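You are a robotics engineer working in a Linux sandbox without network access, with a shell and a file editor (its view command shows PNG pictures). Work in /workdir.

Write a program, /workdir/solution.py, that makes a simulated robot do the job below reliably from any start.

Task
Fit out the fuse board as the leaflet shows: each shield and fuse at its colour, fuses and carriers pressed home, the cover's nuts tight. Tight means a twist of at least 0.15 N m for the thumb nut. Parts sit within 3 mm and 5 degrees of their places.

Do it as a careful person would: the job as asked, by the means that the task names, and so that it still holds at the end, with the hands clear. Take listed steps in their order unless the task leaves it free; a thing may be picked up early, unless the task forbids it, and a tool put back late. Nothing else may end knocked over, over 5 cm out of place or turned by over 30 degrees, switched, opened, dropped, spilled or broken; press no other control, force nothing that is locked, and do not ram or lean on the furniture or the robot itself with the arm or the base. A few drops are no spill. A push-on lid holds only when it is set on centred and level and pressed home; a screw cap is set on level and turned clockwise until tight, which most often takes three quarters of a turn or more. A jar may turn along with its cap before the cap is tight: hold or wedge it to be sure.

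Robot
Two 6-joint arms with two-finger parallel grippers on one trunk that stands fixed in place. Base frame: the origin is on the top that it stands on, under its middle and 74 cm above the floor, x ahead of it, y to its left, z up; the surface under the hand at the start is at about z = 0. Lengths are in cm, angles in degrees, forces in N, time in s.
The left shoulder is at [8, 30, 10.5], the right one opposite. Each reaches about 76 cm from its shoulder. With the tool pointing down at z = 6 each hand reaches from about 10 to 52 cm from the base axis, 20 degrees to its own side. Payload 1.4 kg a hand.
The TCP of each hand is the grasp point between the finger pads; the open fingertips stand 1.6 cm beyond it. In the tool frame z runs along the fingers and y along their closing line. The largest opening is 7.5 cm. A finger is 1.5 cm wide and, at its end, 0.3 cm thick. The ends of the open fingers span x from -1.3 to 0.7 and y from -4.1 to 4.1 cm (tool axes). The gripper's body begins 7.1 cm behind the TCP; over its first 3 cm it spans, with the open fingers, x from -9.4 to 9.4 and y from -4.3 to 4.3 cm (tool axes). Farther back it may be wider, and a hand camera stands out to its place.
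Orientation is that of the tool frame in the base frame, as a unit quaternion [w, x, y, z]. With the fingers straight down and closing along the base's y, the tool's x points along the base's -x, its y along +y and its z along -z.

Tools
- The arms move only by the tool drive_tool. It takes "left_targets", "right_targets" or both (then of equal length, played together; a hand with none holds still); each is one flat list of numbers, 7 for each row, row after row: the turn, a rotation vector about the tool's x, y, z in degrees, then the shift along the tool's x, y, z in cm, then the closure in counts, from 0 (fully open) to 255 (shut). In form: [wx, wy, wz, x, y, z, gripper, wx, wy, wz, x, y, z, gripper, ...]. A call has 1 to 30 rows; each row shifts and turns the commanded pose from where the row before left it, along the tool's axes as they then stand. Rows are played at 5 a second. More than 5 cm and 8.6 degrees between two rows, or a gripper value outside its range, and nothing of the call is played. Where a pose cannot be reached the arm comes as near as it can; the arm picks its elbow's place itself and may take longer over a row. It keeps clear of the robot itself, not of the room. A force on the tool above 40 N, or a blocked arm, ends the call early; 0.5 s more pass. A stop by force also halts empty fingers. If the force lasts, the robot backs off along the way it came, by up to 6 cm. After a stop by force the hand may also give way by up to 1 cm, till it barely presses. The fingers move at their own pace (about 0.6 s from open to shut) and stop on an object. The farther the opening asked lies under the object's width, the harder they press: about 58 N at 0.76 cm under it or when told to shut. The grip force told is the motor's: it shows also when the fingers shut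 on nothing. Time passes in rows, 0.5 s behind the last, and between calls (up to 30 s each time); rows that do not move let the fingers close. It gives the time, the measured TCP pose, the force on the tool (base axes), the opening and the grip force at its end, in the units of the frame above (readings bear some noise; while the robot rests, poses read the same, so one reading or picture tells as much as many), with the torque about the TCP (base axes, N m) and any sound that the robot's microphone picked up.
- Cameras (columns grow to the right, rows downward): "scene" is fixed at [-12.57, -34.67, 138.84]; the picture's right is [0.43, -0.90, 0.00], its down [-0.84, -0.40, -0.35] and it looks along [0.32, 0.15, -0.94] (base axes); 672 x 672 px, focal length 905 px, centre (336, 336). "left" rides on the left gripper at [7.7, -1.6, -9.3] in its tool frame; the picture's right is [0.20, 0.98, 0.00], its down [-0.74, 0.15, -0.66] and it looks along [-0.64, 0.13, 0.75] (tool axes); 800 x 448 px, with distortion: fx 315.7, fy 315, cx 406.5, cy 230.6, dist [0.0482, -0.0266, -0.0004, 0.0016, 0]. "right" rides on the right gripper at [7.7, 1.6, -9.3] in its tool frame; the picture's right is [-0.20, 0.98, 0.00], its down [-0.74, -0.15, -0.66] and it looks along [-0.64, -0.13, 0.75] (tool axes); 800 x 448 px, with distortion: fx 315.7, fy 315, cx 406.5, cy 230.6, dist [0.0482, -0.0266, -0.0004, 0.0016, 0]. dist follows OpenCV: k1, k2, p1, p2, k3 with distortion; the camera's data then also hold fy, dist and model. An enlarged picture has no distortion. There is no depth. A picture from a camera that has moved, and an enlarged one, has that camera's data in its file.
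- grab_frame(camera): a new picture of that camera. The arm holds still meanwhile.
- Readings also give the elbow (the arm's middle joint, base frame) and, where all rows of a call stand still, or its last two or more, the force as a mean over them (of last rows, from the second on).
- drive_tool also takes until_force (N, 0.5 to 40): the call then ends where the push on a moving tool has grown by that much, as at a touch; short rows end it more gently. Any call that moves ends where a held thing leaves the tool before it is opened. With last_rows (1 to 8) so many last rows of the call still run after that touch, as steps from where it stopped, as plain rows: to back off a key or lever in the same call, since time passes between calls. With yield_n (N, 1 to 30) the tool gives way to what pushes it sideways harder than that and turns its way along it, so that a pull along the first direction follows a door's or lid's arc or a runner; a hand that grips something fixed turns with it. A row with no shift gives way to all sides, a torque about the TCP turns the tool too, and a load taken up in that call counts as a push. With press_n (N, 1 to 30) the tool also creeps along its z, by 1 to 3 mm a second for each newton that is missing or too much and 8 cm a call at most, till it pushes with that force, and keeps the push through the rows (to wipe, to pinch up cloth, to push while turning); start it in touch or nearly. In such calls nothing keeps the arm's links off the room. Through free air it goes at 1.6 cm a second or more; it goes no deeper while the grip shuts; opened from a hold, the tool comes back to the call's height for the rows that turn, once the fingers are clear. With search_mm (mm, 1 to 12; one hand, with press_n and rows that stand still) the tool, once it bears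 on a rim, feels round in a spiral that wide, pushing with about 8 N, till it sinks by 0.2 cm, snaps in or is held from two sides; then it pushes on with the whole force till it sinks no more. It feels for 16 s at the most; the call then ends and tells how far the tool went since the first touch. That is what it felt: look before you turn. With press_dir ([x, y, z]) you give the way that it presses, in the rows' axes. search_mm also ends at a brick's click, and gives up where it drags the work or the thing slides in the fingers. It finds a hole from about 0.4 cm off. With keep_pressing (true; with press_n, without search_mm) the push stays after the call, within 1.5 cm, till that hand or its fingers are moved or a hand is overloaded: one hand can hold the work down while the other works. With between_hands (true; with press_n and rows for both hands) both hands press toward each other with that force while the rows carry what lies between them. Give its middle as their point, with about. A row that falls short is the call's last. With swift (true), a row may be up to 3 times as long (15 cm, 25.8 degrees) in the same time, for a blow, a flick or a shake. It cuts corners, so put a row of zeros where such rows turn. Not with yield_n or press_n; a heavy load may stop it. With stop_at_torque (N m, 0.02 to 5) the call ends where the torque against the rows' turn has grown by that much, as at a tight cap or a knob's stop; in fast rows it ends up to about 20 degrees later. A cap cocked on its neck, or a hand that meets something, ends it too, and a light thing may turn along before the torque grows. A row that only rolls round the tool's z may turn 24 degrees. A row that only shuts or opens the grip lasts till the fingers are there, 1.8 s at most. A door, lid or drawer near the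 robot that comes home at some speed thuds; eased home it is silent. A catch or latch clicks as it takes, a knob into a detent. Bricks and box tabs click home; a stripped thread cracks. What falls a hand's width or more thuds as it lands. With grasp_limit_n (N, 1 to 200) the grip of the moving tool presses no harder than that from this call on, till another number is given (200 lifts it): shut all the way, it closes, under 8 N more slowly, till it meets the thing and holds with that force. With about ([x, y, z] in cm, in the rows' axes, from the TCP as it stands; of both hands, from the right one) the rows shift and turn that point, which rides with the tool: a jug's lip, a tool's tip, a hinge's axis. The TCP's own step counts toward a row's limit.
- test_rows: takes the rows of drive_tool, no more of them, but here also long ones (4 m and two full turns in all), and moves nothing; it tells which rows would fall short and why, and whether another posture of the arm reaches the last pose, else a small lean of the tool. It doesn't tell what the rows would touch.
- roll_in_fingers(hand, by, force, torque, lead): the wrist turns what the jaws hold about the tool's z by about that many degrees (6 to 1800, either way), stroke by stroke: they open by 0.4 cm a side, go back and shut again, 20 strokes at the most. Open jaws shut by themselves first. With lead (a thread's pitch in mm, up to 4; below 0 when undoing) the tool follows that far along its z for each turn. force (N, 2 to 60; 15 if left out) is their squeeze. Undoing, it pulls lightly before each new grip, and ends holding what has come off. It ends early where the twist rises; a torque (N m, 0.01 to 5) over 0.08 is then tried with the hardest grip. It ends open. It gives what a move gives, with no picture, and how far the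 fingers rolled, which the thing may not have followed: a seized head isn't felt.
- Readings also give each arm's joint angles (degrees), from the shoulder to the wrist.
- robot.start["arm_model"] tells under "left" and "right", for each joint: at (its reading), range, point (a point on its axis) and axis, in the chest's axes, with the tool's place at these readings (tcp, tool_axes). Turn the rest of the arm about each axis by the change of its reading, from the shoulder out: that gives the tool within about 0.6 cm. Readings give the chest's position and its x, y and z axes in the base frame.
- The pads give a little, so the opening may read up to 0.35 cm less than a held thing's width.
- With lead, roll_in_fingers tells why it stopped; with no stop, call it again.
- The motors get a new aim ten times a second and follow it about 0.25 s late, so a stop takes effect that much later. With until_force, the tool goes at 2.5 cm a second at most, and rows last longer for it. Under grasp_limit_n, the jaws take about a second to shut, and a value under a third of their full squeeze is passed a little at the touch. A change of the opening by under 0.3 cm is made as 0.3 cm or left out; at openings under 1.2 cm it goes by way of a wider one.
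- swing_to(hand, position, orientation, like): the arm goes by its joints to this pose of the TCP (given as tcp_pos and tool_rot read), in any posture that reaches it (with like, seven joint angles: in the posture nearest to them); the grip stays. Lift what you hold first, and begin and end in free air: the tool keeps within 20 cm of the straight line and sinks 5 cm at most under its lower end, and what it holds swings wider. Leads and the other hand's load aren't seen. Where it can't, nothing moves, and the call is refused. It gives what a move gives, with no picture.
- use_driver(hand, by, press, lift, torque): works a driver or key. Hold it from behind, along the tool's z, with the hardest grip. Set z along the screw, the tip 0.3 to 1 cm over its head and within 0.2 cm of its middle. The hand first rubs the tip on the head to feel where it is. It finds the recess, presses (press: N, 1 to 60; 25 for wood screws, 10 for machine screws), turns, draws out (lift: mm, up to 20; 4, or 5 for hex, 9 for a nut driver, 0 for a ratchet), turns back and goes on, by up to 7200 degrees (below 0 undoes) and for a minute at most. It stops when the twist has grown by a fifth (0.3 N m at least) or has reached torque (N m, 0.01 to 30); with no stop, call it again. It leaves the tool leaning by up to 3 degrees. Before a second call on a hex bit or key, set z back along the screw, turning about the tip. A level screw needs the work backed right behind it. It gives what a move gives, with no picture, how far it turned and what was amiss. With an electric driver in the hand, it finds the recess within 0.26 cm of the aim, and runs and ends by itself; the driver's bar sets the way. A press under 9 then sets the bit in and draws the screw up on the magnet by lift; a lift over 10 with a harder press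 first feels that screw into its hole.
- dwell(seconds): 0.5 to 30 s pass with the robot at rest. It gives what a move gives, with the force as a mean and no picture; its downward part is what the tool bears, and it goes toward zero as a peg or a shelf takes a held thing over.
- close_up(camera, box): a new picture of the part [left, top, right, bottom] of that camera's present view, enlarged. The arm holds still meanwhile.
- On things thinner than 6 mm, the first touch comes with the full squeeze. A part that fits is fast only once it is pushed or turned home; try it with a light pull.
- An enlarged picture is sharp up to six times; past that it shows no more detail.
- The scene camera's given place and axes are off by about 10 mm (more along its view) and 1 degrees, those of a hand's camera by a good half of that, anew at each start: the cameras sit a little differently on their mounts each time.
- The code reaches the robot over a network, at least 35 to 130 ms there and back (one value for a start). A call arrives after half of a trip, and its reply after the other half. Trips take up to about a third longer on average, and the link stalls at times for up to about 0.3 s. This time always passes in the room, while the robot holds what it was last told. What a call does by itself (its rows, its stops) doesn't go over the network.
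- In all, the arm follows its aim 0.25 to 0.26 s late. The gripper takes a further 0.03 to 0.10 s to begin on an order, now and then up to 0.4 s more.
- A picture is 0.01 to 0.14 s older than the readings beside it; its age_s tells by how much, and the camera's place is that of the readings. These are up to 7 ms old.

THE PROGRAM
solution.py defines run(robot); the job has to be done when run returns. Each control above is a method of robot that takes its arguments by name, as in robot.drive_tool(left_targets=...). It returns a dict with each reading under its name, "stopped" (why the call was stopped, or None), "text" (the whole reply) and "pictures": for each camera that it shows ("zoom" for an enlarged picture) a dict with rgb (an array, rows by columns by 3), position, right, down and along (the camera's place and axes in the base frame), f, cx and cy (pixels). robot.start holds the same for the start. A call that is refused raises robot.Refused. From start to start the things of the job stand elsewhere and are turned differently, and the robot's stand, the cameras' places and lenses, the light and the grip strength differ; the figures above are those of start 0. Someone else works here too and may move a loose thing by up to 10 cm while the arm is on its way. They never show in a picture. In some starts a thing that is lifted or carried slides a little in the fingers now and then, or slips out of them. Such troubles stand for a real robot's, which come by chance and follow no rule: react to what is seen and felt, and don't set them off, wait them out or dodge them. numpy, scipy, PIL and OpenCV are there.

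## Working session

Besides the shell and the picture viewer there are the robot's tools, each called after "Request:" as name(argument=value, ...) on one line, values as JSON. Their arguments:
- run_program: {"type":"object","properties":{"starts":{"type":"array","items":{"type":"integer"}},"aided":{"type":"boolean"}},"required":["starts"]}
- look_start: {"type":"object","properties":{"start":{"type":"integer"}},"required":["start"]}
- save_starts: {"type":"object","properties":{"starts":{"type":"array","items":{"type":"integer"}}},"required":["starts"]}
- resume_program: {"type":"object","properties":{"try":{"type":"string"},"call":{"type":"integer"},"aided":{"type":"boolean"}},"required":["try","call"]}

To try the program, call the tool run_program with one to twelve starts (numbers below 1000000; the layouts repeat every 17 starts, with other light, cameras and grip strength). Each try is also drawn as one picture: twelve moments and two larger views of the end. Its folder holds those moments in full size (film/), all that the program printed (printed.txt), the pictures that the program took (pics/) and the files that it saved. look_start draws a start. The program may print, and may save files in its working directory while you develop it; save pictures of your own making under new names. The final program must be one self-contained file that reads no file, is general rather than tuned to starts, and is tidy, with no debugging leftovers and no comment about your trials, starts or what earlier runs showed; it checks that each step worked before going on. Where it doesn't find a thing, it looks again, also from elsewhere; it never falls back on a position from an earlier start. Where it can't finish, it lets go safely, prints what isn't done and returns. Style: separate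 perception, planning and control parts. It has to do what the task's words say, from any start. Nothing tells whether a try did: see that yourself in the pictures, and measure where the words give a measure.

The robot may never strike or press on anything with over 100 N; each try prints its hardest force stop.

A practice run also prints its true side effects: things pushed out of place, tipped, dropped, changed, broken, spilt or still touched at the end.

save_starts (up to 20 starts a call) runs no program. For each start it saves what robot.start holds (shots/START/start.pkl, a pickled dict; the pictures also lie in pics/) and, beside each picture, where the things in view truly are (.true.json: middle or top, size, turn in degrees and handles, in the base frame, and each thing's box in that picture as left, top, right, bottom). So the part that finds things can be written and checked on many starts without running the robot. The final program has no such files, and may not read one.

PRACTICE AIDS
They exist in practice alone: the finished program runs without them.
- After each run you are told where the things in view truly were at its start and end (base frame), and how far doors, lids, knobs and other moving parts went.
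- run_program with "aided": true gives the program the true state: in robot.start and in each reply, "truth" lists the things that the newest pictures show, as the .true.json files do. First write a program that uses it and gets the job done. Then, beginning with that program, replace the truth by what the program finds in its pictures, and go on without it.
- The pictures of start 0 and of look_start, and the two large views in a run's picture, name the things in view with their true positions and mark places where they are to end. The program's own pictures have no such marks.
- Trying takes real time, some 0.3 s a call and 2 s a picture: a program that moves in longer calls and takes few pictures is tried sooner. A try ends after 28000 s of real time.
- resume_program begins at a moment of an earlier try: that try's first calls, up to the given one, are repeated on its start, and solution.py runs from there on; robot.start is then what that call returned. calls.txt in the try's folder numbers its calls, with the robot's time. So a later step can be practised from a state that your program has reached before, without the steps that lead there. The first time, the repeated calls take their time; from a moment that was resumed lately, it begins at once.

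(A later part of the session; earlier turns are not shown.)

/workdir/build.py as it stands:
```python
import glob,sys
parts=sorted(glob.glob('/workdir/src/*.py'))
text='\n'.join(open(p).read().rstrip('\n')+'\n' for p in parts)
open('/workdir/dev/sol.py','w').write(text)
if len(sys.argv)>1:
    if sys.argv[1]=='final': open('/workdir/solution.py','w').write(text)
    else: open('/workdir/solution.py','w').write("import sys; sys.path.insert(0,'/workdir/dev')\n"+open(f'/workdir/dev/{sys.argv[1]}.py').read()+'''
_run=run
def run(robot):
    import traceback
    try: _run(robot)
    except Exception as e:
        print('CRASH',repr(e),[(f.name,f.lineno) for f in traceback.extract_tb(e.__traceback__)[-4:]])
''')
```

```bash
cd /workdir && cp -r src src_bak73 && ls && wc -l src/*.py && cat lg.sh res.sh && grep '!!' runs/073_start142/log.txt | cut -c1-220 | head -40
```

```text
build.py
catches.py
dev
lg.sh
lint.py
mont.py
pick.sh
pics
res.sh
runs
shots
sol_v043.py
solution.py
src
src_bak38
src_bak43
src_bak52
src_bak62
src_bak66
src_bak69
src_bak70
src_bak73
start0
sumlog.py
v
    22 src/00_head.py
   161 src/10_geometry.py
    84 src/20_shape.py
   242 src/22_things.py
    85 src/24_kinematics.py
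   194 src/30_vision.py
    83 src/32_calibration.py
   252 src/34_detect.py
   194 src/36_world.py
   188 src/38_scout.py
   431 src/40_planning.py
   268 src/50_control.py
   542 src/60_job.py
  2746 total
#!/bin/bash
# lg.sh run from to [width]
awk -v a=$2 -v b=$3 -F'[][]' '$2>=a && $2<=b' /workdir/runs/$1/log.txt | grep -v "board [lr]" | sed 's/  */ /g; s/\[ /[/g' | cut -c1-${4:-170} | head -${5:-45}
#!/bin/bash
# res.sh run:cp:count[:latecall] ...
python3 - "$@" <<'Q'
import sys,json
L=[a.split(':') for a in sys.argv[1:]]; out=[]
for r,c,n,*late in L:
    e=['/workdir/runs/%s/cp_%s.pkl'%(r,c),int(n)]
    if late: e+=[int(late[0]),[float(l.split()[1]) for l in open('/workdir/runs/%s/calls.txt'%r) if l.split()[0]==late[0]][0]]
    out.append(e); print(r,[l.strip() for l in open('/workdir/runs/%s/log.txt'%r) if l.strip().endswith('checkpoint '+c)],e[2:])
json.dump(out,open('/workdir/dev/res.json','w'))
Q
python3 build.py ${E:-e_res}
[1266] !! Trying again: the left nut isn't home
[1283] !! Trying again: the left nut isn't in its seat
[1435] !! Trying again: the left nut isn't home
[1452] !! Trying again: the left nut isn't in its seat
[1498] !! Trying again: no clear way for the left arm
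[1498] !! Trying again: no clear way for the left arm
[1498] !! Stopped: the left nut couldn't be fitted
[1498] !! Not parked: no clear way for the left arm
[1498] !! Not done: left nut, right nut
```

```bash
cd /workdir && cat src/60_job.py
```

```text
# ======================================================================================
# The job
# ======================================================================================

LIGHT_SQUEEZE, SQUEEZE, HARDEST_SQUEEZE = 18, 40, 200
SNUG, TIGHT = 0.12, 0.35    # twists as they are read, with the joints' friction in them
MOST_TURNS = 9
LIGHT_PUSH, PUSH, HARD_PUSH = 18, 26, 31
FLEX = 0.07    # how far the arm bends at a light touch
ATTEMPTS = 16
# Bearing, distance from the arm's foot and yaw of the places from which a hand looks for a lost thing.
LOOKOUTS = ((65, 19, -85), (5, 19, -85), (-50, 22, 0), (-65, 19, 85), (-5, 19, 85), (50, 22, 0), (0, 22, 0))
# Where to try, along the board's axes, when a thing catches on its way down; it is lined up anew for each round.
ROUNDS = [(0.08, 0.1) * np.array(offsets) for offsets in (
    [(0, 0)],
    [(1, 0), (-1, 0), (0, 0), (2, 0), (-2, 0)],
    [(0.5, 1), (-0.5, -1), (1.5, 0), (-1.5, 0), (-0.5, 1), (0.5, -1)],
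    [(3, 0), (-3, 0), (0, 2), (0, -2), (0, 0)],
    [(2, 1), (-2, -1), (2, -1), (-2, 1), (4.5, 0), (-4.5, 0)])]


class Job:
    """Goes through the leaflet's steps, checks each one, and tries again where one goes wrong."""

    def __init__(self, robot):
        self.robot, calibration = robot, Calibration()
        self.arms = [Arm(robot, side, calibration) for side in ("left", "right")]
        self.world = World(calibration)
        self.scout = Scout(robot, self.world, self.arms)
        self.planner = Planner(self.world, self.arms)
        self.search = None    # the search for a lost thing, where it left off
        self.begun = []    # the times that are left to come back to a seat at which a thing was last had

    @property
    def holder(self):
        return next((arm for arm in self.arms if arm.held), None)

    def go(self, arm, goal):
        if np.abs(arm.posture - goal).max() > 1.5:
            arm.traverse(self.planner.route(arm, goal))

    def park(self, but=None):
        for arm in self.arms:
            if arm is not but and not arm.parked:
                self.go(arm, PARKED)

    def travel(self, arm, goal):
        """Parks the other arm, then takes this one to a posture."""
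        if goal is None:
            raise Setback("the %s arm doesn't reach that far" % arm.side)
        self.park(arm)
        self.go(arm, goal)

    def hover(self, arm, pose):
        """Takes an arm to where it looks down on a pose of the tool; if that fails, the pose isn't chosen again."""
        try:
            self.travel(arm, self.planner.backed_off(arm, pose, LOOK_HEIGHT))
        except Setback:
            self.planner.avoid(arm, pose, 14)
            raise

    # Finding things

    def survey(self):
        for arm in self.arms:
            arm.get_in_step()
            arm.follow([swung(0), PARKED], rest=2)
            self.scout.fingers(arm)
        views = [self.scout.overview()]
        for arm in self.arms:
            arm.follow([swung(35)])
        views.append(self.scout.overview())
        for arm in self.arms:
            arm.follow([PARKED])
            arm.open_to(WIDEST)
        seen = sight_board(views)
        found = seen if seen.score > 0.55 else best_of([seen, sight_board(self.look_about())])
        if not found.score:
            raise Setback("the board can't be found")
        self.world.calibration.set_board(found.pose)
        for arm in sorted(self.arms, key=lambda each: norm(found.pose[:3, 3] - each.kin.foot)):
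            self.calibrate(arm)
        if found is seen:
            self.scout.align(views, seen.pose)
        leaflet = sight_leaflet(views, self.world.board)
        if leaflet.score < 0.5:
            leaflet = best_of([leaflet, sight_leaflet(self.look_about(), self.world.board)])
        self.world.leaflet = leaflet.pose
        for view in views:
            self.world.observe(view)

    def look_about(self):
        """Wide views of the table ahead from both hands."""
        views = []
        for arm in self.arms:
            for azimuth in (-40, 0, 40):
                arm.follow([lookout(arm, azimuth, 22, 0)], rest=2)
                views.append(arm.look())
            arm.follow([PARKED])
        return views

    def calibrate(self, arm):
        """Looks at the board from three sides, and from more where it doesn't show well, to learn the arm's errors."""
        towards, seen = self.world.board[:3, 3] - arm.kin.foot, 0
        for aside, yaw in ((0, 0), (-20, 40), (20, -40), (-10, 20), (10, -20), (-25, 60), (25, -60)):
            if seen < 3:
                arm.follow([lookout(arm, bearing(towards) + aside, np.clip(norm(towards) - 8, 18, 25), yaw)], rest=2)
                try:
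                    self.scout.board(arm, doubt=1.5 if seen else 4, enough=0.7)
                    seen += 1
                except Setback as setback:
                    print("Looking again:", setback)
        arm.follow([PARKED])
        if not seen:
            raise Setback("the %s hand doesn't see the board" % arm.side)

    def searches(self, near):
        """Looks for loose things from one place after another, beginning round a place where one was."""
        board = self.world.board[:3, 3]
        for arm in self.arms:
            arm.open_to(WIDEST)
            if near is not None and norm(arm.tool[:3, 3] - near) < 25:
                self.scout.everything(arm)
                yield
        if near is not None and norm((near - board)[:2]) < 20:
            yield from self.board_searches(0, 50)
        for angle in (-80, 35, -25):
            for arm in self.arms:
                self.go(arm, swung(angle))
            self.world.observe(self.scout.overview())
            yield
        for arm in sorted(self.arms, key=lambda each: norm(each.kin.foot - (board if near is None else near))):
            for place in LOOKOUTS:
                self.travel(arm, lookout(arm, *place))
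                self.scout.everything(arm)
                yield
        yield from self.board_searches(-50, 25)

    def board_searches(self, *yaws):
        board = self.world.board[:3, 3]
        arm = min(self.arms, key=lambda each: norm(board - each.kin.foot))
        towards = board - arm.kin.foot
        for yaw in yaws:
            self.travel(arm, lookout(arm, bearing(towards), np.clip(norm(towards) - 6, 18, 25), yaw))
            self.scout.board_top(arm)
            yield

    def find(self, kind):
        """The loose things of a kind; searches if none is known, and after a false find goes on from there."""
        lost = self.world.loose(kind)
        while not any(thing.score > 0.2 for thing in self.world.loose(kind)):
            self.search = self.search or self.searches(lost[0].place if lost else None)
            if next(self.search, "done"):
                self.search = None
                self.world.misses.clear()
                raise Setback("the %s can't be found" % kind.name)
        return [thing for thing in self.world.loose(kind) if thing.score > 0.2]

    # Taking things and laying them down

    def fetch(self, seat):
        """Takes a thing for a seat, or first the fuse that lies on it."""
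        things = self.find(seat.kind)
        if self.planner.robot_near(np.array([thing.place for thing in things]), 16):
            self.park()
        thing, move = self.planner.choose(things, seat)
        for lap in range(5):
            arm, expected, ready = move.arm, taking_pose(thing.pose, move.grip), thing.ready
            over = frame(thing.place + Z * 1.5, tool_turn(bearing(expected[:3, 1]) - 90))
            if thing.toppled and not lap and self.planner.permitted(arm, over):    # from there it shows which way it lies
                expected = over
            self.hover(arm, expected)
            arm.open_to(move.opening)
            self.scout.beside_board(arm, thing)
            self.scout.surroundings(arm, thing.place, thing.kind.half.max() + 6)
            if not self.scout.thing(arm, thing, 1.5, anew=True):
                self.world.miss(thing)
                raise Setback("the %s isn't where it was" % thing.kind.name)
            burden, pose = self.world.burden(thing), taking_pose(thing.pose, move.grip)
            if burden:
                thing, move = self.planner.choose([burden], None)
            elif thing.ready != ready or lean_cost(pose) == NEVER or lap < 2 and not self.planner.still_good(thing, move):
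                thing, move = self.planner.choose([thing], seat if thing.kind is seat.kind else None)
            elif close(pose, expected, 2.5, 25):
                try:
                    return self.take(thing, move)
                except Setback:
                    self.planner.avoid(arm, taking_pose(thing.pose, move.grip), 14)
                    raise

    def take(self, thing, move):
        arm, name = move.arm, thing.kind.name
        for _ in range(4):
            ready = raised(taking_pose(thing.pose, move.grip), READY)
            if close(arm.tool, ready, 0.25, 3):
                break
            arm.settle(ready, 0.15, 2)
            if not self.scout.thing(arm, thing, 0.8):
                thing.score = 0
                raise Setback("the %s has gone" % name)
        pose = self.reach_round(arm, thing, move.grip)
        if pose is not None:
            fuse, skew = thing.kind.family == "fuse", move.grip.skew
            tool = arm.shut_at(pose, SQUEEZE, 0.06 + 0.15 * thing.kind.height if fuse else 0.3)
            excess = arm.opening - move.grip.width
            if -0.4 < excess < (0.06 + 0.02 * abs(skew) if fuse else 0.3 + 0.06 * abs(skew)):
                askew = bool(skew) and excess > 0.15
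                arm.take_hold(thing, inverse(tool) @ stepped(thing.pose, (0, 0, 0, 0, 0, 0 if askew else skew)), askew)
                self.search = None
                arm.glide(ready, 0.6)
                if not self.scout.held(arm):
                    raise Setback("the %s has left the hand" % name)
                return
            arm.open_to(move.opening)
        arm.glide(ready)
        raise Setback("the fingers didn't get hold of the %s" % name)

    @staticmethod
    def reach_round(arm, thing, grip):
        """Brings the open fingers down round a thing. Gives the pose to shut them at, or None if they are held up.

        Beside a fuse they feel for the table, to get their depth right.
        """
        pose, eye = taking_pose(thing.pose, grip), (arm.tool @ arm.mount)[:3, 3]
        if thing.kind.family == "fuse" and thing.on_table:
            table = raised(pose, -carry(pose, finger_points(2.0))[:, 2].min())
            arm.settle(raised(table, 0.7), 0.1, 1)
            early = arm.lower(raised(table, -1.5), give=0.55) - 1.5 + FLEX
            if early > 0.8:
                return None
            thing.pose = shifted(thing.pose, (eye - thing.place) * early / (eye - thing.place)[2])
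            pose = taking_pose(thing.pose, grip)
            arm.glide(pose, 0.7)
            return pose
        arm.settle(raised(pose, 1.2), 0.1, 1)
        arm.glide(pose, 0.35)
        stays = arm.tool[2, 3] - pose[2, 3]
        return None if stays > 0.6 else raised(pose, stays if stays > 0.3 else 0)

    def let_go(self, arm, play, lift):
        thing, pose = arm.held, arm.tool @ arm.hold
        arm.open_to(arm.opening + play)
        thing.take(Fit(pose, None, 0.9))
        arm.held, thing.held = None, False
        arm.rise(lift)
        return thing

    def lay_down(self, arm):
        """Lays the held thing on a bare place from which it can be taken to its seat."""
        thing = arm.held
        seat = next(seat for seat in seats() if seat.kind is thing.kind and seat.name not in self.world.filled)
        for _ in range(3):
            pose = self.planner.setting_down(arm, seat)
            self.hover(arm, pose @ levelled(thing.kind, inverse(arm.hold)))
            self.scout.surroundings(arm, pose[:3, 3], thing.kind.half.max() + 5)
            if clearance(carry(pose, skin(thing.kind)), self.planner.soft_bodies()) > 0.5:
                break
        self.scout.held(arm)
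        pose = pose @ levelled(thing.kind, inverse(arm.hold))
        pose = raised(pose, -carry(pose, arm.points())[:, 2].min())
        arm.glide(raised(pose, 1.2), 1.2)
        arm.lower(raised(pose, -0.8))
        self.let_go(arm, 1.0, READY)
        thing.pose = settled(thing.kind, thing.pose)

    # Fitting things

    def bring(self, arm, seat):
        """Carries the held thing over its seat. Gives its pose on the board, or None if the grip doesn't suit."""
        grip = inverse(arm.hold)
        cost, home = self.planner.seating(arm, seat, grip, arm.opening, self.planner.hard_bodies())
        if cost == NEVER or arm.askew or arm.held.toppled:
            return None
        self.travel(arm, arm.kin.solve(raised(home @ levelled(seat.kind, grip), seat.entry + 0.6)))
        return inverse(self.world.board) @ home

    def line_up(self, arm, seat, home, height):
        """Brings the held thing to a height right over its home, by eye. Gives the tool's pose for home."""
        for _ in range(4):
            board = self.scout.board(arm, home[:3, 3])
            if not self.scout.held(arm):
                raise Setback("the %s has left the hand" % seat.kind.name)
            pose = board @ home @ levelled(seat.kind, inverse(arm.hold))
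            lined_up = close(arm.tool, raised(pose, height), 0.25, 1.5)
            arm.settle(raised(pose, height))
            if lined_up:
                break
        return pose

    def feel_in(self, arm, seat, home, enough, push=0):
        """Lowers the held thing to within enough of its home, trying a little to each side where it catches.

        A push fit gets its push once the thing is that far down.
        """
        for offsets in ROUNDS:
            pose, height = self.line_up(arm, seat, home, seat.entry), seat.entry
            for offset in offsets:
                aim = shifted(pose, self.world.board[:3, :2] @ offset)
                arm.settle(raised(aim, height), 0.04)
                stays = arm.lower(raised(aim, -0.1)) - 0.1
                if push and stays < enough:
                    arm.push_down(push)
                    stays = arm.tool[2, 3] - aim[2, 3]
                if stays < (0.3 if push else enough):
                    return
                height = stays + 0.45
                arm.glide(raised(arm.tool, 0.45), 0.4)
            arm.glide(raised(arm.tool, seat.entry - height))
        raise Setback("the %s won't go on" % seat.kind.name)

    def is_home(self, arm, thing, home):
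        """Looks whether a thing is home, from other places too if it doesn't show well."""
        start, thing.score = arm.tool, 0
        for yaw, back in ((0, 0), (35, 3), (-35, 3), (0, 7)):
            posture = self.planner.backed_off(arm, stepped(start, (0, 0, 0, 0, 0, yaw)), back) if back else arm.posture
            if posture is not None:
                self.go(arm, posture)
                off = self.scout.seated(arm, thing, home)
                if off is not None:
                    height, angle = (0.11, 14) if thing.kind.family == "fuse" else (0.28, 4.5)
                    home_already = norm(off[:3]) < 0.28 and off[2] < height and norm(off[3:]) < angle
                    if home_already or thing.score > 0.8:
                        return home_already
        return False

    def is_near(self, thing, home, distance):
        return thing.score > 0 and norm((thing.place - carry(self.world.board, home[:3, 3]))[:2]) < distance

    def press_home(self, arm, thing, home):
        """Pushes a thing that sits in its seat with the fingertips. Tells whether it is then seen to be home."""
        yaw = bearing(arm.tool[:3, 1]) - 90
        for force in (PUSH, HARD_PUSH, HARD_PUSH):
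            if not self.is_near(thing, home, 1.0):
                break
            tips = self.planner.pressing(arm, thing.place + Z * thing.kind.height, yaw)
            arm.glide(raised(tips, 0.9))
            arm.open_to(0)
            arm.settle(raised(tips, 0.25))
            arm.push_down(force)
            arm.glide(raised(tips, 1.5))
            arm.open_to(2 * thing.kind.half[1] + 2)
            if self.is_home(arm, thing, home):
                return True
        return False

    def screw_home(self, arm, thing, home):
        """Screws down a nut that sits on its stud. Tells whether it has got tight and is seen to be home."""
        for _ in range(2):
            if not self.is_near(thing, home, 0.6):
                break
            level = carry(self.world.board, home[:3, 3])[2]
            place = np.r_[thing.place[:2], np.clip(thing.place[2] - THREAD, level, level + 0.3)]
            tight = arm.manages(self.screw_down, arm, place)
            arm.open_to(4.5)
            arm.rise(2.2)
            if self.is_home(arm, thing, home) and tight:
                return True
        return False

    def finish(self, arm, thing, seat, home):
        """Sees a thing home that has been let go in its seat."""
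        ways = {"fuse": self.press_home, "carrier": self.press_home, "nut": self.screw_home}
        if not ways.get(thing.kind.family, self.is_home)(arm, thing, home):
            if thing.score > 0 and thing.kind is not NUT:
                self.begun.clear()
            raise Setback("the %s isn't home" % seat.name)
        self.world.fit_in(thing, seat, home)

    def put(self, arm, seat, home):
        thing = arm.held
        self.begun = [(arm, thing, home, arm.posture)] * 3
        getattr(self, "start_" + thing.kind.family)(arm, seat, home)
        self.finish(arm, thing, seat, home)

    def revisit(self, seat):
        """Goes on with a thing that may have stayed in its seat when the work on it was broken off."""
        arm, thing, home, posture = self.begun.pop()
        self.travel(arm, posture)
        arm.open_to(2 * thing.kind.half[1] + 2)
        self.is_home(arm, thing, home)
        if not self.is_near(thing, home, 1.0):
            self.begun.clear()
            raise Setback("the %s isn't in its seat" % seat.name)
        self.finish(arm, thing, seat, home)

    def start_shield(self, arm, seat, home):
        self.feel_in(arm, seat, home, 0.35)
        self.let_go(arm, 1.0, 3.8)

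    def start_fuse(self, arm, seat, home):
        """Feels for the top of the clips, then pushes the held fuse in till the fingertips meet them."""
        top = mouth(seat.kind)
        pose = self.line_up(arm, seat, home, seat.entry)
        self.scout.deepen(arm, np.clip(arm.lower(raised(pose, top - 1.2), 0.2) - 1.2 + FLEX, -0.7, 0.5))
        along = 0
        for leeway in np.linspace(0, 0.04, 5):
            arm.glide(raised(arm.tool, 0.7), 0.4)
            aim = shifted(self.line_up(arm, seat, home, top + 0.55), self.world.board[:3, 1] * along)
            for height in (0.3, 0.1):
                arm.settle(raised(aim, top + height), 0.035)
            if norm((arm.tool - aim)[:2, 3]) > 0.04 + 0.3 * seat.kind.height:
                continue
            arm.push_down(LIGHT_PUSH)
            off = self.scout.seated(arm, arm.held, home)
            if off is not None:
                if off[2] < top - 0.3 or off[2] < top - 0.05 + 2.5 * leeway and abs(off[1]) < 0.06 + leeway:
                    return self.let_go(arm, 0.9, 0.9 + seat.kind.height)
                along = np.clip(along - 0.7 * off[1], -0.15, 0.15)
        raise Setback("the %s won't start in its clips" % seat.name)

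    def start_carrier(self, arm, seat, home):
        self.feel_in(arm, seat, home, 1.0, PUSH)
        self.let_go(arm, 1.4, 2.6)

    def start_cover(self, arm, seat, home):
        self.feel_in(arm, seat, home, 0.9)
        self.let_go(arm, 1.4, 5)

    def start_nut(self, arm, seat, home):
        self.level_nut(arm, seat, shifted(home, (-0.36 * home[0, 3], 0, 0)))
        self.feel_in(arm, seat._replace(entry=1.1), raised(home, THREAD), 0.27)
        self.let_go(arm, 1.2, 0)

    def screw_down(self, arm, place):
        """Turns a nut with a light grip, stroke by stroke, till it is snug, and then tight."""
        first, last = self.planner.stroke(arm, place)
        for turned in np.arange(0, MOST_TURNS * 360, max(norm(step_between(first, last)[3:]), 30)):
            self.grip_nut(arm, raised(first, 0.2 * (turned < 720)), LIGHT_SQUEEZE)
            snug = not arm.manages(arm.glide, raised(last, -0.1)) or arm.twist > SNUG
            if (snug or turned > (MOST_TURNS - 2) * 360) and self.tighten(arm, first, last):
                return
        raise Setback("the nut doesn't get tight")

    def level_nut(self, arm, seat, perch):
        """Stands the nut on the cover and takes it anew, so that it sits level and at a known depth in the fingers."""
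        pose = self.line_up(arm, seat, perch, seat.entry)
        arm.lower(raised(pose, -1.1), 0.25)
        nut = arm.tool @ arm.hold
        place = np.r_[nut[:2, 3], (pose @ arm.hold)[2, 3]]
        self.grip_nut(arm, nut_grip(place, bearing(arm.tool[:3, 1]) - 90), SQUEEZE)
        arm.hold, arm.droop = inverse(arm.tool) @ upright(place, bearing(nut[:3, 0])), None
        arm.rise(seat.entry)

    @staticmethod
    def grip_nut(arm, pose, squeeze):
        arm.open_to(3.4)
        arm.glide(pose)
        if norm(step_between(arm.tool, pose)[:3]) > 0.15:
            arm.get_in_step()
            arm.settle(pose, 0.08, 2)
        arm.shut(squeeze)
        if not 1.7 < arm.opening < 2.6:
            arm.open_to(4.5)
            raise Setback("the fingers didn't shut on the nut as they should")

    def tighten(self, arm, first, last):
        """Turns a nut on in small steps with the hardest grip. Tells whether it has got tight."""
        share, most = 4 / norm(step_between(first, last)[3:]), 0
        for _ in range(4):
            self.grip_nut(arm, first, HARDEST_SQUEEZE)
            for step in range(1, 9):
                went_on = arm.manages(arm.glide, blend(first, last, min(1, step * share)))
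                most = max(most, arm.twist)
                if most > TIGHT:
                    return True
                if not went_on:
                    break
            if most < SNUG:
                break
        return most > 0.8 * TIGHT

    # Going through the steps

    def recover(self):
        """Gets the arms back under control and clear, and notes a thing that has left the hand."""
        for arm in self.arms:
            if not arm.in_step:
                arm.get_in_step()
            if arm.held and not self.scout.held(arm):
                self.let_go(arm, 1.0, 0).score = 0
            elif not arm.held and arm.closure == 255:
                arm.open_to(arm.opening + 1)
            if not arm.parked:
                arm.rise(3)

    def prepare(self):
        for attempt in range(3):
            try:
                if attempt:
                    self.recover()
                return self.survey()
            except Setback as setback:
                print("Trying again:", setback)
        raise Setback("the table couldn't be surveyed")

    def fill(self, seat):
        """Goes on till a seat has its thing."""
        self.begun.clear()
        for attempt in range(ATTEMPTS):
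            try:
                if attempt:
                    self.recover()
                if self.holder is None and self.begun:
                    return self.revisit(seat)
                self.begun.clear()
                if self.holder is None:
                    self.fetch(seat)
                arm = self.holder
                if arm is not None:
                    arm.tries += 1
                    home = self.bring(arm, seat) if arm.held.kind is seat.kind and arm.tries <= 2 else None
                    if home is not None:
                        return self.put(arm, seat, home)
                    self.lay_down(arm)
            except Setback as setback:
                print("Trying again:", setback)
                self.world.upset.add(seat.kind)
        raise Setback("the %s couldn't be fitted" % seat.name)

    def stand_clear(self):
        """Lays down what is still held and parks the arms."""
        for arm in self.arms:
            try:
                if arm.held:
                    self.lay_down(arm)
                self.go(arm, PARKED)
            except Setback as setback:
                print("Not parked:", setback)


def run(robot):
    job = Job(robot)
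    try:
        job.prepare()
        for seat in seats():
            job.fill(seat)
    except Setback as setback:
        print("Stopped:", setback)
    job.stand_clear()
    undone = [seat.name for seat in seats() if seat.name not in job.world.filled]
    print("Not done: " + ", ".join(undone) if undone else "The fuse board is fitted out.")
```

```bash
cd /workdir && ./lg.sh 073_start142 1150 1500 190 150
```

```text
[1153] choose nut [19.99 -0.05 0.7 ] right cost 1.4 open 3.7 skew 0 lean 0 direct
[1159] observe 0.0s 
[1160] thing r 0.94 [19.83 0.62 0.56] slope 0.5 yaw -14.9 nut -> [19.83 0.56 0.7 ] 0 -15 0.94
[1162] thing r 0.88 [19.78 0.57 0.71] slope 0.4 yaw -14.6 nut -> [19.77 0.57 0.7 ] 0 -15 0.88
[1167] shut z 1.92 F [0.35 1.37 0.41] w 2.18
[1169] held r 0.91 [19.72 0.49 2.76] slope 0.1 yaw -14.6 grip [-0.04 -0.05 1.17 -0.03 -0.01 -120.1 ] w 2.18
[1177] held r 0.85 [32.23 -2.16 12.35] slope 0.1 yaw 19.0 grip [-0.04 -0.05 1.17 -0.03 -0.01 -120.1 ] w 2.18
[1183] held r 0.91 [32.32 -5.21 11.82] slope 0.3 yaw 19.2 grip [-0.03 -0.05 1.17 -0.02 -0.01 -120.1 ] w 2.18
[1189] held r 0.90 [32.3 -4.63 11.63] slope 0.8 yaw 19.3 grip [-0.03 -0.05 1.17 -0.02 -0.01 -120.1 ] w 2.18
[1195] held r 0.90 [32.44 -5.12 11.82] slope 0.2 yaw 18.9 grip [-0.04 -0.05 1.17 -0.02 -0.01 -120.1 ] w 2.18
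[1208] lower 1.25 z 10.76 F [-0.5 1.3 4.5] w 2.18
[1214] shut z 10.80 F [0.82 1.12 -0.23] w 2.18
[1218] held r 0.91 [32.03 -4.89 11.29] slope 0.3 yaw 19.2 grip [0.05 -0.27 1.36 -0.03 0.2 -120.17] w 2.18
[1224] held r 0.82 [32.35 -2.27 11.46] slope 0.6 yaw 19.4 grip [0.05 -0.27 1.36 0.06 0.04 -120.17] w 2.18
[1230] held r 0.83 [32.4 -2.36 11.89] slope 0.1 yaw 18.9 grip [0.05 -0.27 1.36 0.06 0.04 -120.17] w 2.18
[1235] lower 0.33 z 12.08 F [0.5 0.7 1.5] w 2.18
[1242] shut z 11.50 F [0.44 0.15 -0.39] w 1.92
[1249] shut z 11.63 F [-0.79 -1.21 -0.54] w 1.64
[1256] seated r 0.19 [32.17 -2.09 9.7 ] slope 0.4 yaw 19.0 
[1256] >> seated nut None [([35.9, -2.6, 9.4], 164.0, 172, [8.6, 10.3])]
[1261] seated r 0.16 [32.38 -2.14 9.86] slope 0.4 yaw 19.1 
[1261] >> seated nut None [([35.9, -2.6, 9.4], 164.0, 172, [8.6, 10.3])]
[1266] seated r 0.24 [32.29 -2.11 9.91] slope 0.7 yaw 19.2 
[1266] >> seated nut None [([35.9, -2.6, 9.4], 164.0, 172, [8.6, 10.3])]
[1266] !! Trying again: the left nut isn't home
[1273] seated r 0.18 [32.28 -2.06 9.71] slope 0.3 yaw 18.9 
[1273] >> seated nut None [([35.9, -2.6, 9.4], 164.0, 172, [8.6, 10.3])]
[1278] seated r 0.16 [32.32 -2.09 9.89] slope 1.2 yaw 19.2 
[1278] >> seated nut None [([35.9, -2.6, 9.4], 164.0, 172, [8.6, 10.3])]
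[1283] seated r 0.16 [32.4 -2.1 10.62] slope 0.7 yaw 19.1 
[1283] >> seated nut None [([35.9, -2.6, 9.4], 164.0, 172, [8.6, 10.3])]
[1283] !! Trying again: the left nut isn't in its seat
[1287] choose nut [17.36 30.17 0.7 ] left cost 0.0 open 3.7 skew 0 lean 0 relay
[1291] observe 0.4s 
[1292] thing l 0.94 [17.68 30.66 0.64] slope 1.4 yaw -13.8 nut -> [17.68 30.64 0.7 ] 0 -14 0.94
[1295] thing l 0.94 [17.73 30.58 0.8 ] slope 0.9 yaw -13.8 nut -> [17.71 30.6 0.7 ] 0 -14 0.94
[1301] shut z 1.93 F [-0.91 0.25 0.56] w 2.16
[1303] held l 0.92 [17.65 30.73 2.86] slope 0.4 yaw -13.7 grip [0. -0.13 1.24 0.03 0.05 -59.84] w 2.16
[1311] observe 0.0s 
[1312] held l 0.93 [19.97 0.04 7.22] slope 0.1 yaw -140.0 grip [0. -0.14 1.24 0.03 0.05 -59.84] w 2.16
[1318] lower 0.78 z 1.91 F [1.4 -1.2 5.6] w 2.16
[1325] choose nut [20.01 -0.05 0.7 ] right cost 1.4 open 3.7 skew 0 lean 0 direct
[1331] observe 0.5s 
[1332] thing r 0.93 [19.64 0.6 0.45] slope 0.6 yaw 0.1 nut -> [19.69 0.5 0.7 ] 0 -14 0.93
[1335] thing r 0.89 [19.62 0.52 0.68] slope 0.2 yaw -13.5 nut -> [19.62 0.51 0.7 ] 0 -14 0.89
[1338] shut z 1.87 F [-0.53 -1.92 -0.16] w 2.05
[1340] held r 0.92 [19.65 0.54 2.87] slope 0.1 yaw -13.8 grip [0.02 -0.08 1.14 0.03 0.01 -139.95] w 2.05
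[1348] held r 0.82 [32.37 -2.08 12.26] slope 0.3 yaw -0.9 grip [0.02 -0.07 1.14 0.03 0.01 -139.95] w 2.05
[1353] held r 0.92 [32.22 -5.09 11.81] slope 0.2 yaw -0.8 grip [0.02 -0.08 1.14 0.03 0.01 -139.95] w 2.05
[1359] held r 0.92 [32.2 -4.55 11.43] slope 0.8 yaw -0.8 grip [0.02 -0.08 1.14 0.03 0.01 -139.95] w 2.05
[1365] held r 0.90 [32.21 -5.22 11.86] slope 0.2 yaw -1.0 grip [0.02 -0.07 1.14 0.03 0.01 -139.95] w 2.05
[1375] lower 1.33 z 10.73 F [-1.6 -0.2 2.4] w 2.05
[1381] shut z 10.76 F [-0.43 -0.13 0.15] w 2.05
[1385] held r 0.92 [32.19 -4.7 11.09] slope 0.8 yaw -0.9 grip [0.12 -0.24 1.4 0.56 -0.59 -139.98] w 2.05
[1391] held r 0.84 [32.22 -1.98 11.19] slope 1.4 yaw -0.8 grip [0.12 -0.24 1.4 0.56 -0.58 -139.98] w 2.05
[1397] held r 0.83 [32.58 -2.19 11.68] slope 0.2 yaw -1.1 grip [0.12 -0.24 1.4 0.56 -0.58 -139.98] w 2.05
[1403] held r 0.83 [32.34 -2.48 11.84] slope 0.3 yaw -1.2 grip [0.12 -0.24 1.4 0.56 -0.58 -139.98] w 2.05
[1413] lower 0.09 z 11.77 F [1.1 1.9 3.8] w 2.05
[1418] shut z 11.25 F [0.33 0.27 0.14] w 0.78
[1425] seated r 0.24 [32.11 -2.03 9.66] slope 0.2 yaw -0.9 
[1425] >> seated nut None [([44.3, -4.5, 1.1], 130.0, 90, [-0.4, 2.6])]
[1430] seated r 0.16 [32.44 -2.06 9.8 ] slope 0.2 yaw -0.9 
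[1430] >> seated nut None [([44.3, -4.5, 1.1], 130.0, 90, [-0.4, 2.6])]
[1435] seated r 0.27 [32.26 -2.08 9.87] slope 1.2 yaw -0.9 
[1435] >> seated nut None [([44.3, -4.5, 1.1], 130.0, 90, [-0.4, 2.6])]
[1435] !! Trying again: the left nut isn't home
[1442] seated r 0.32 [32.24 -2.05 9.94] slope 1.2 yaw -1.0 
[1442] >> seated nut None [([44.3, -4.5, 1.1], 130.0, 90, [-0.4, 2.6])]
[1447] seated r 0.16 [32.29 -2.1 9.81] slope 0.3 yaw -1.0 
[1447] >> seated nut None [([44.3, -4.5, 1.1], 130.0, 90, [-0.4, 2.6])]
[1452] seated r 0.18 [32.47 -2.09 10.16] slope 0.5 yaw -0.9 
[1452] >> seated nut None [([44.3, -4.5, 1.1], 130.0, 90, [-0.4, 2.6])]
[1452] !! Trying again: the left nut isn't in its seat
[1456] observe 0.4s nut [45.3, 0.8, 1.1] 0.86
[1457] observe 0.2s 
[1458] observe 0.2s 
[1459] observe 0.2s 
[1459] choose nut [45.27 0.84 1.05] left cost 3.7 open 3.7 skew 0 lean 35 relay
[1465] observe 0.6s nut [44.3, -4.8, 1.1] 0.86
[1466] thing l 0.90 [45.57 0.84 0.68] slope 89.8 yaw -101.0 nut -> [45.51 1.06 1.05] 90 76 0.90
[1471] observe 0.6s 
[1472] thing l 0.89 [45.29 0.61 0.62] slope 89.9 yaw -85.8 nut -> [45.34 1.14 1.05] 90 76 0.89
[1474] thing l 0.85 [45.37 0.58 0.73] slope 89.6 yaw -118.7 nut -> [45.41 1.22 1.05] 90 -104 0.85
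[1480] shut z 1.93 F [-0.29 0.01 0.1 ] w 2.03
[1491] observe 0.0s 
[1495] lower 1.63 z 2.86 F [0.5 -1. 2.5] w 2.03
[1498] !! Trying again: no clear way for the left arm
[1498] !! Trying again: no clear way for the left arm
[1498] !! Stopped: the left nut couldn't be fitted
[1498] !! Not parked: no clear way for the left arm
[1498] !! Not done: left nut, right nut
[1498] real 1404
```

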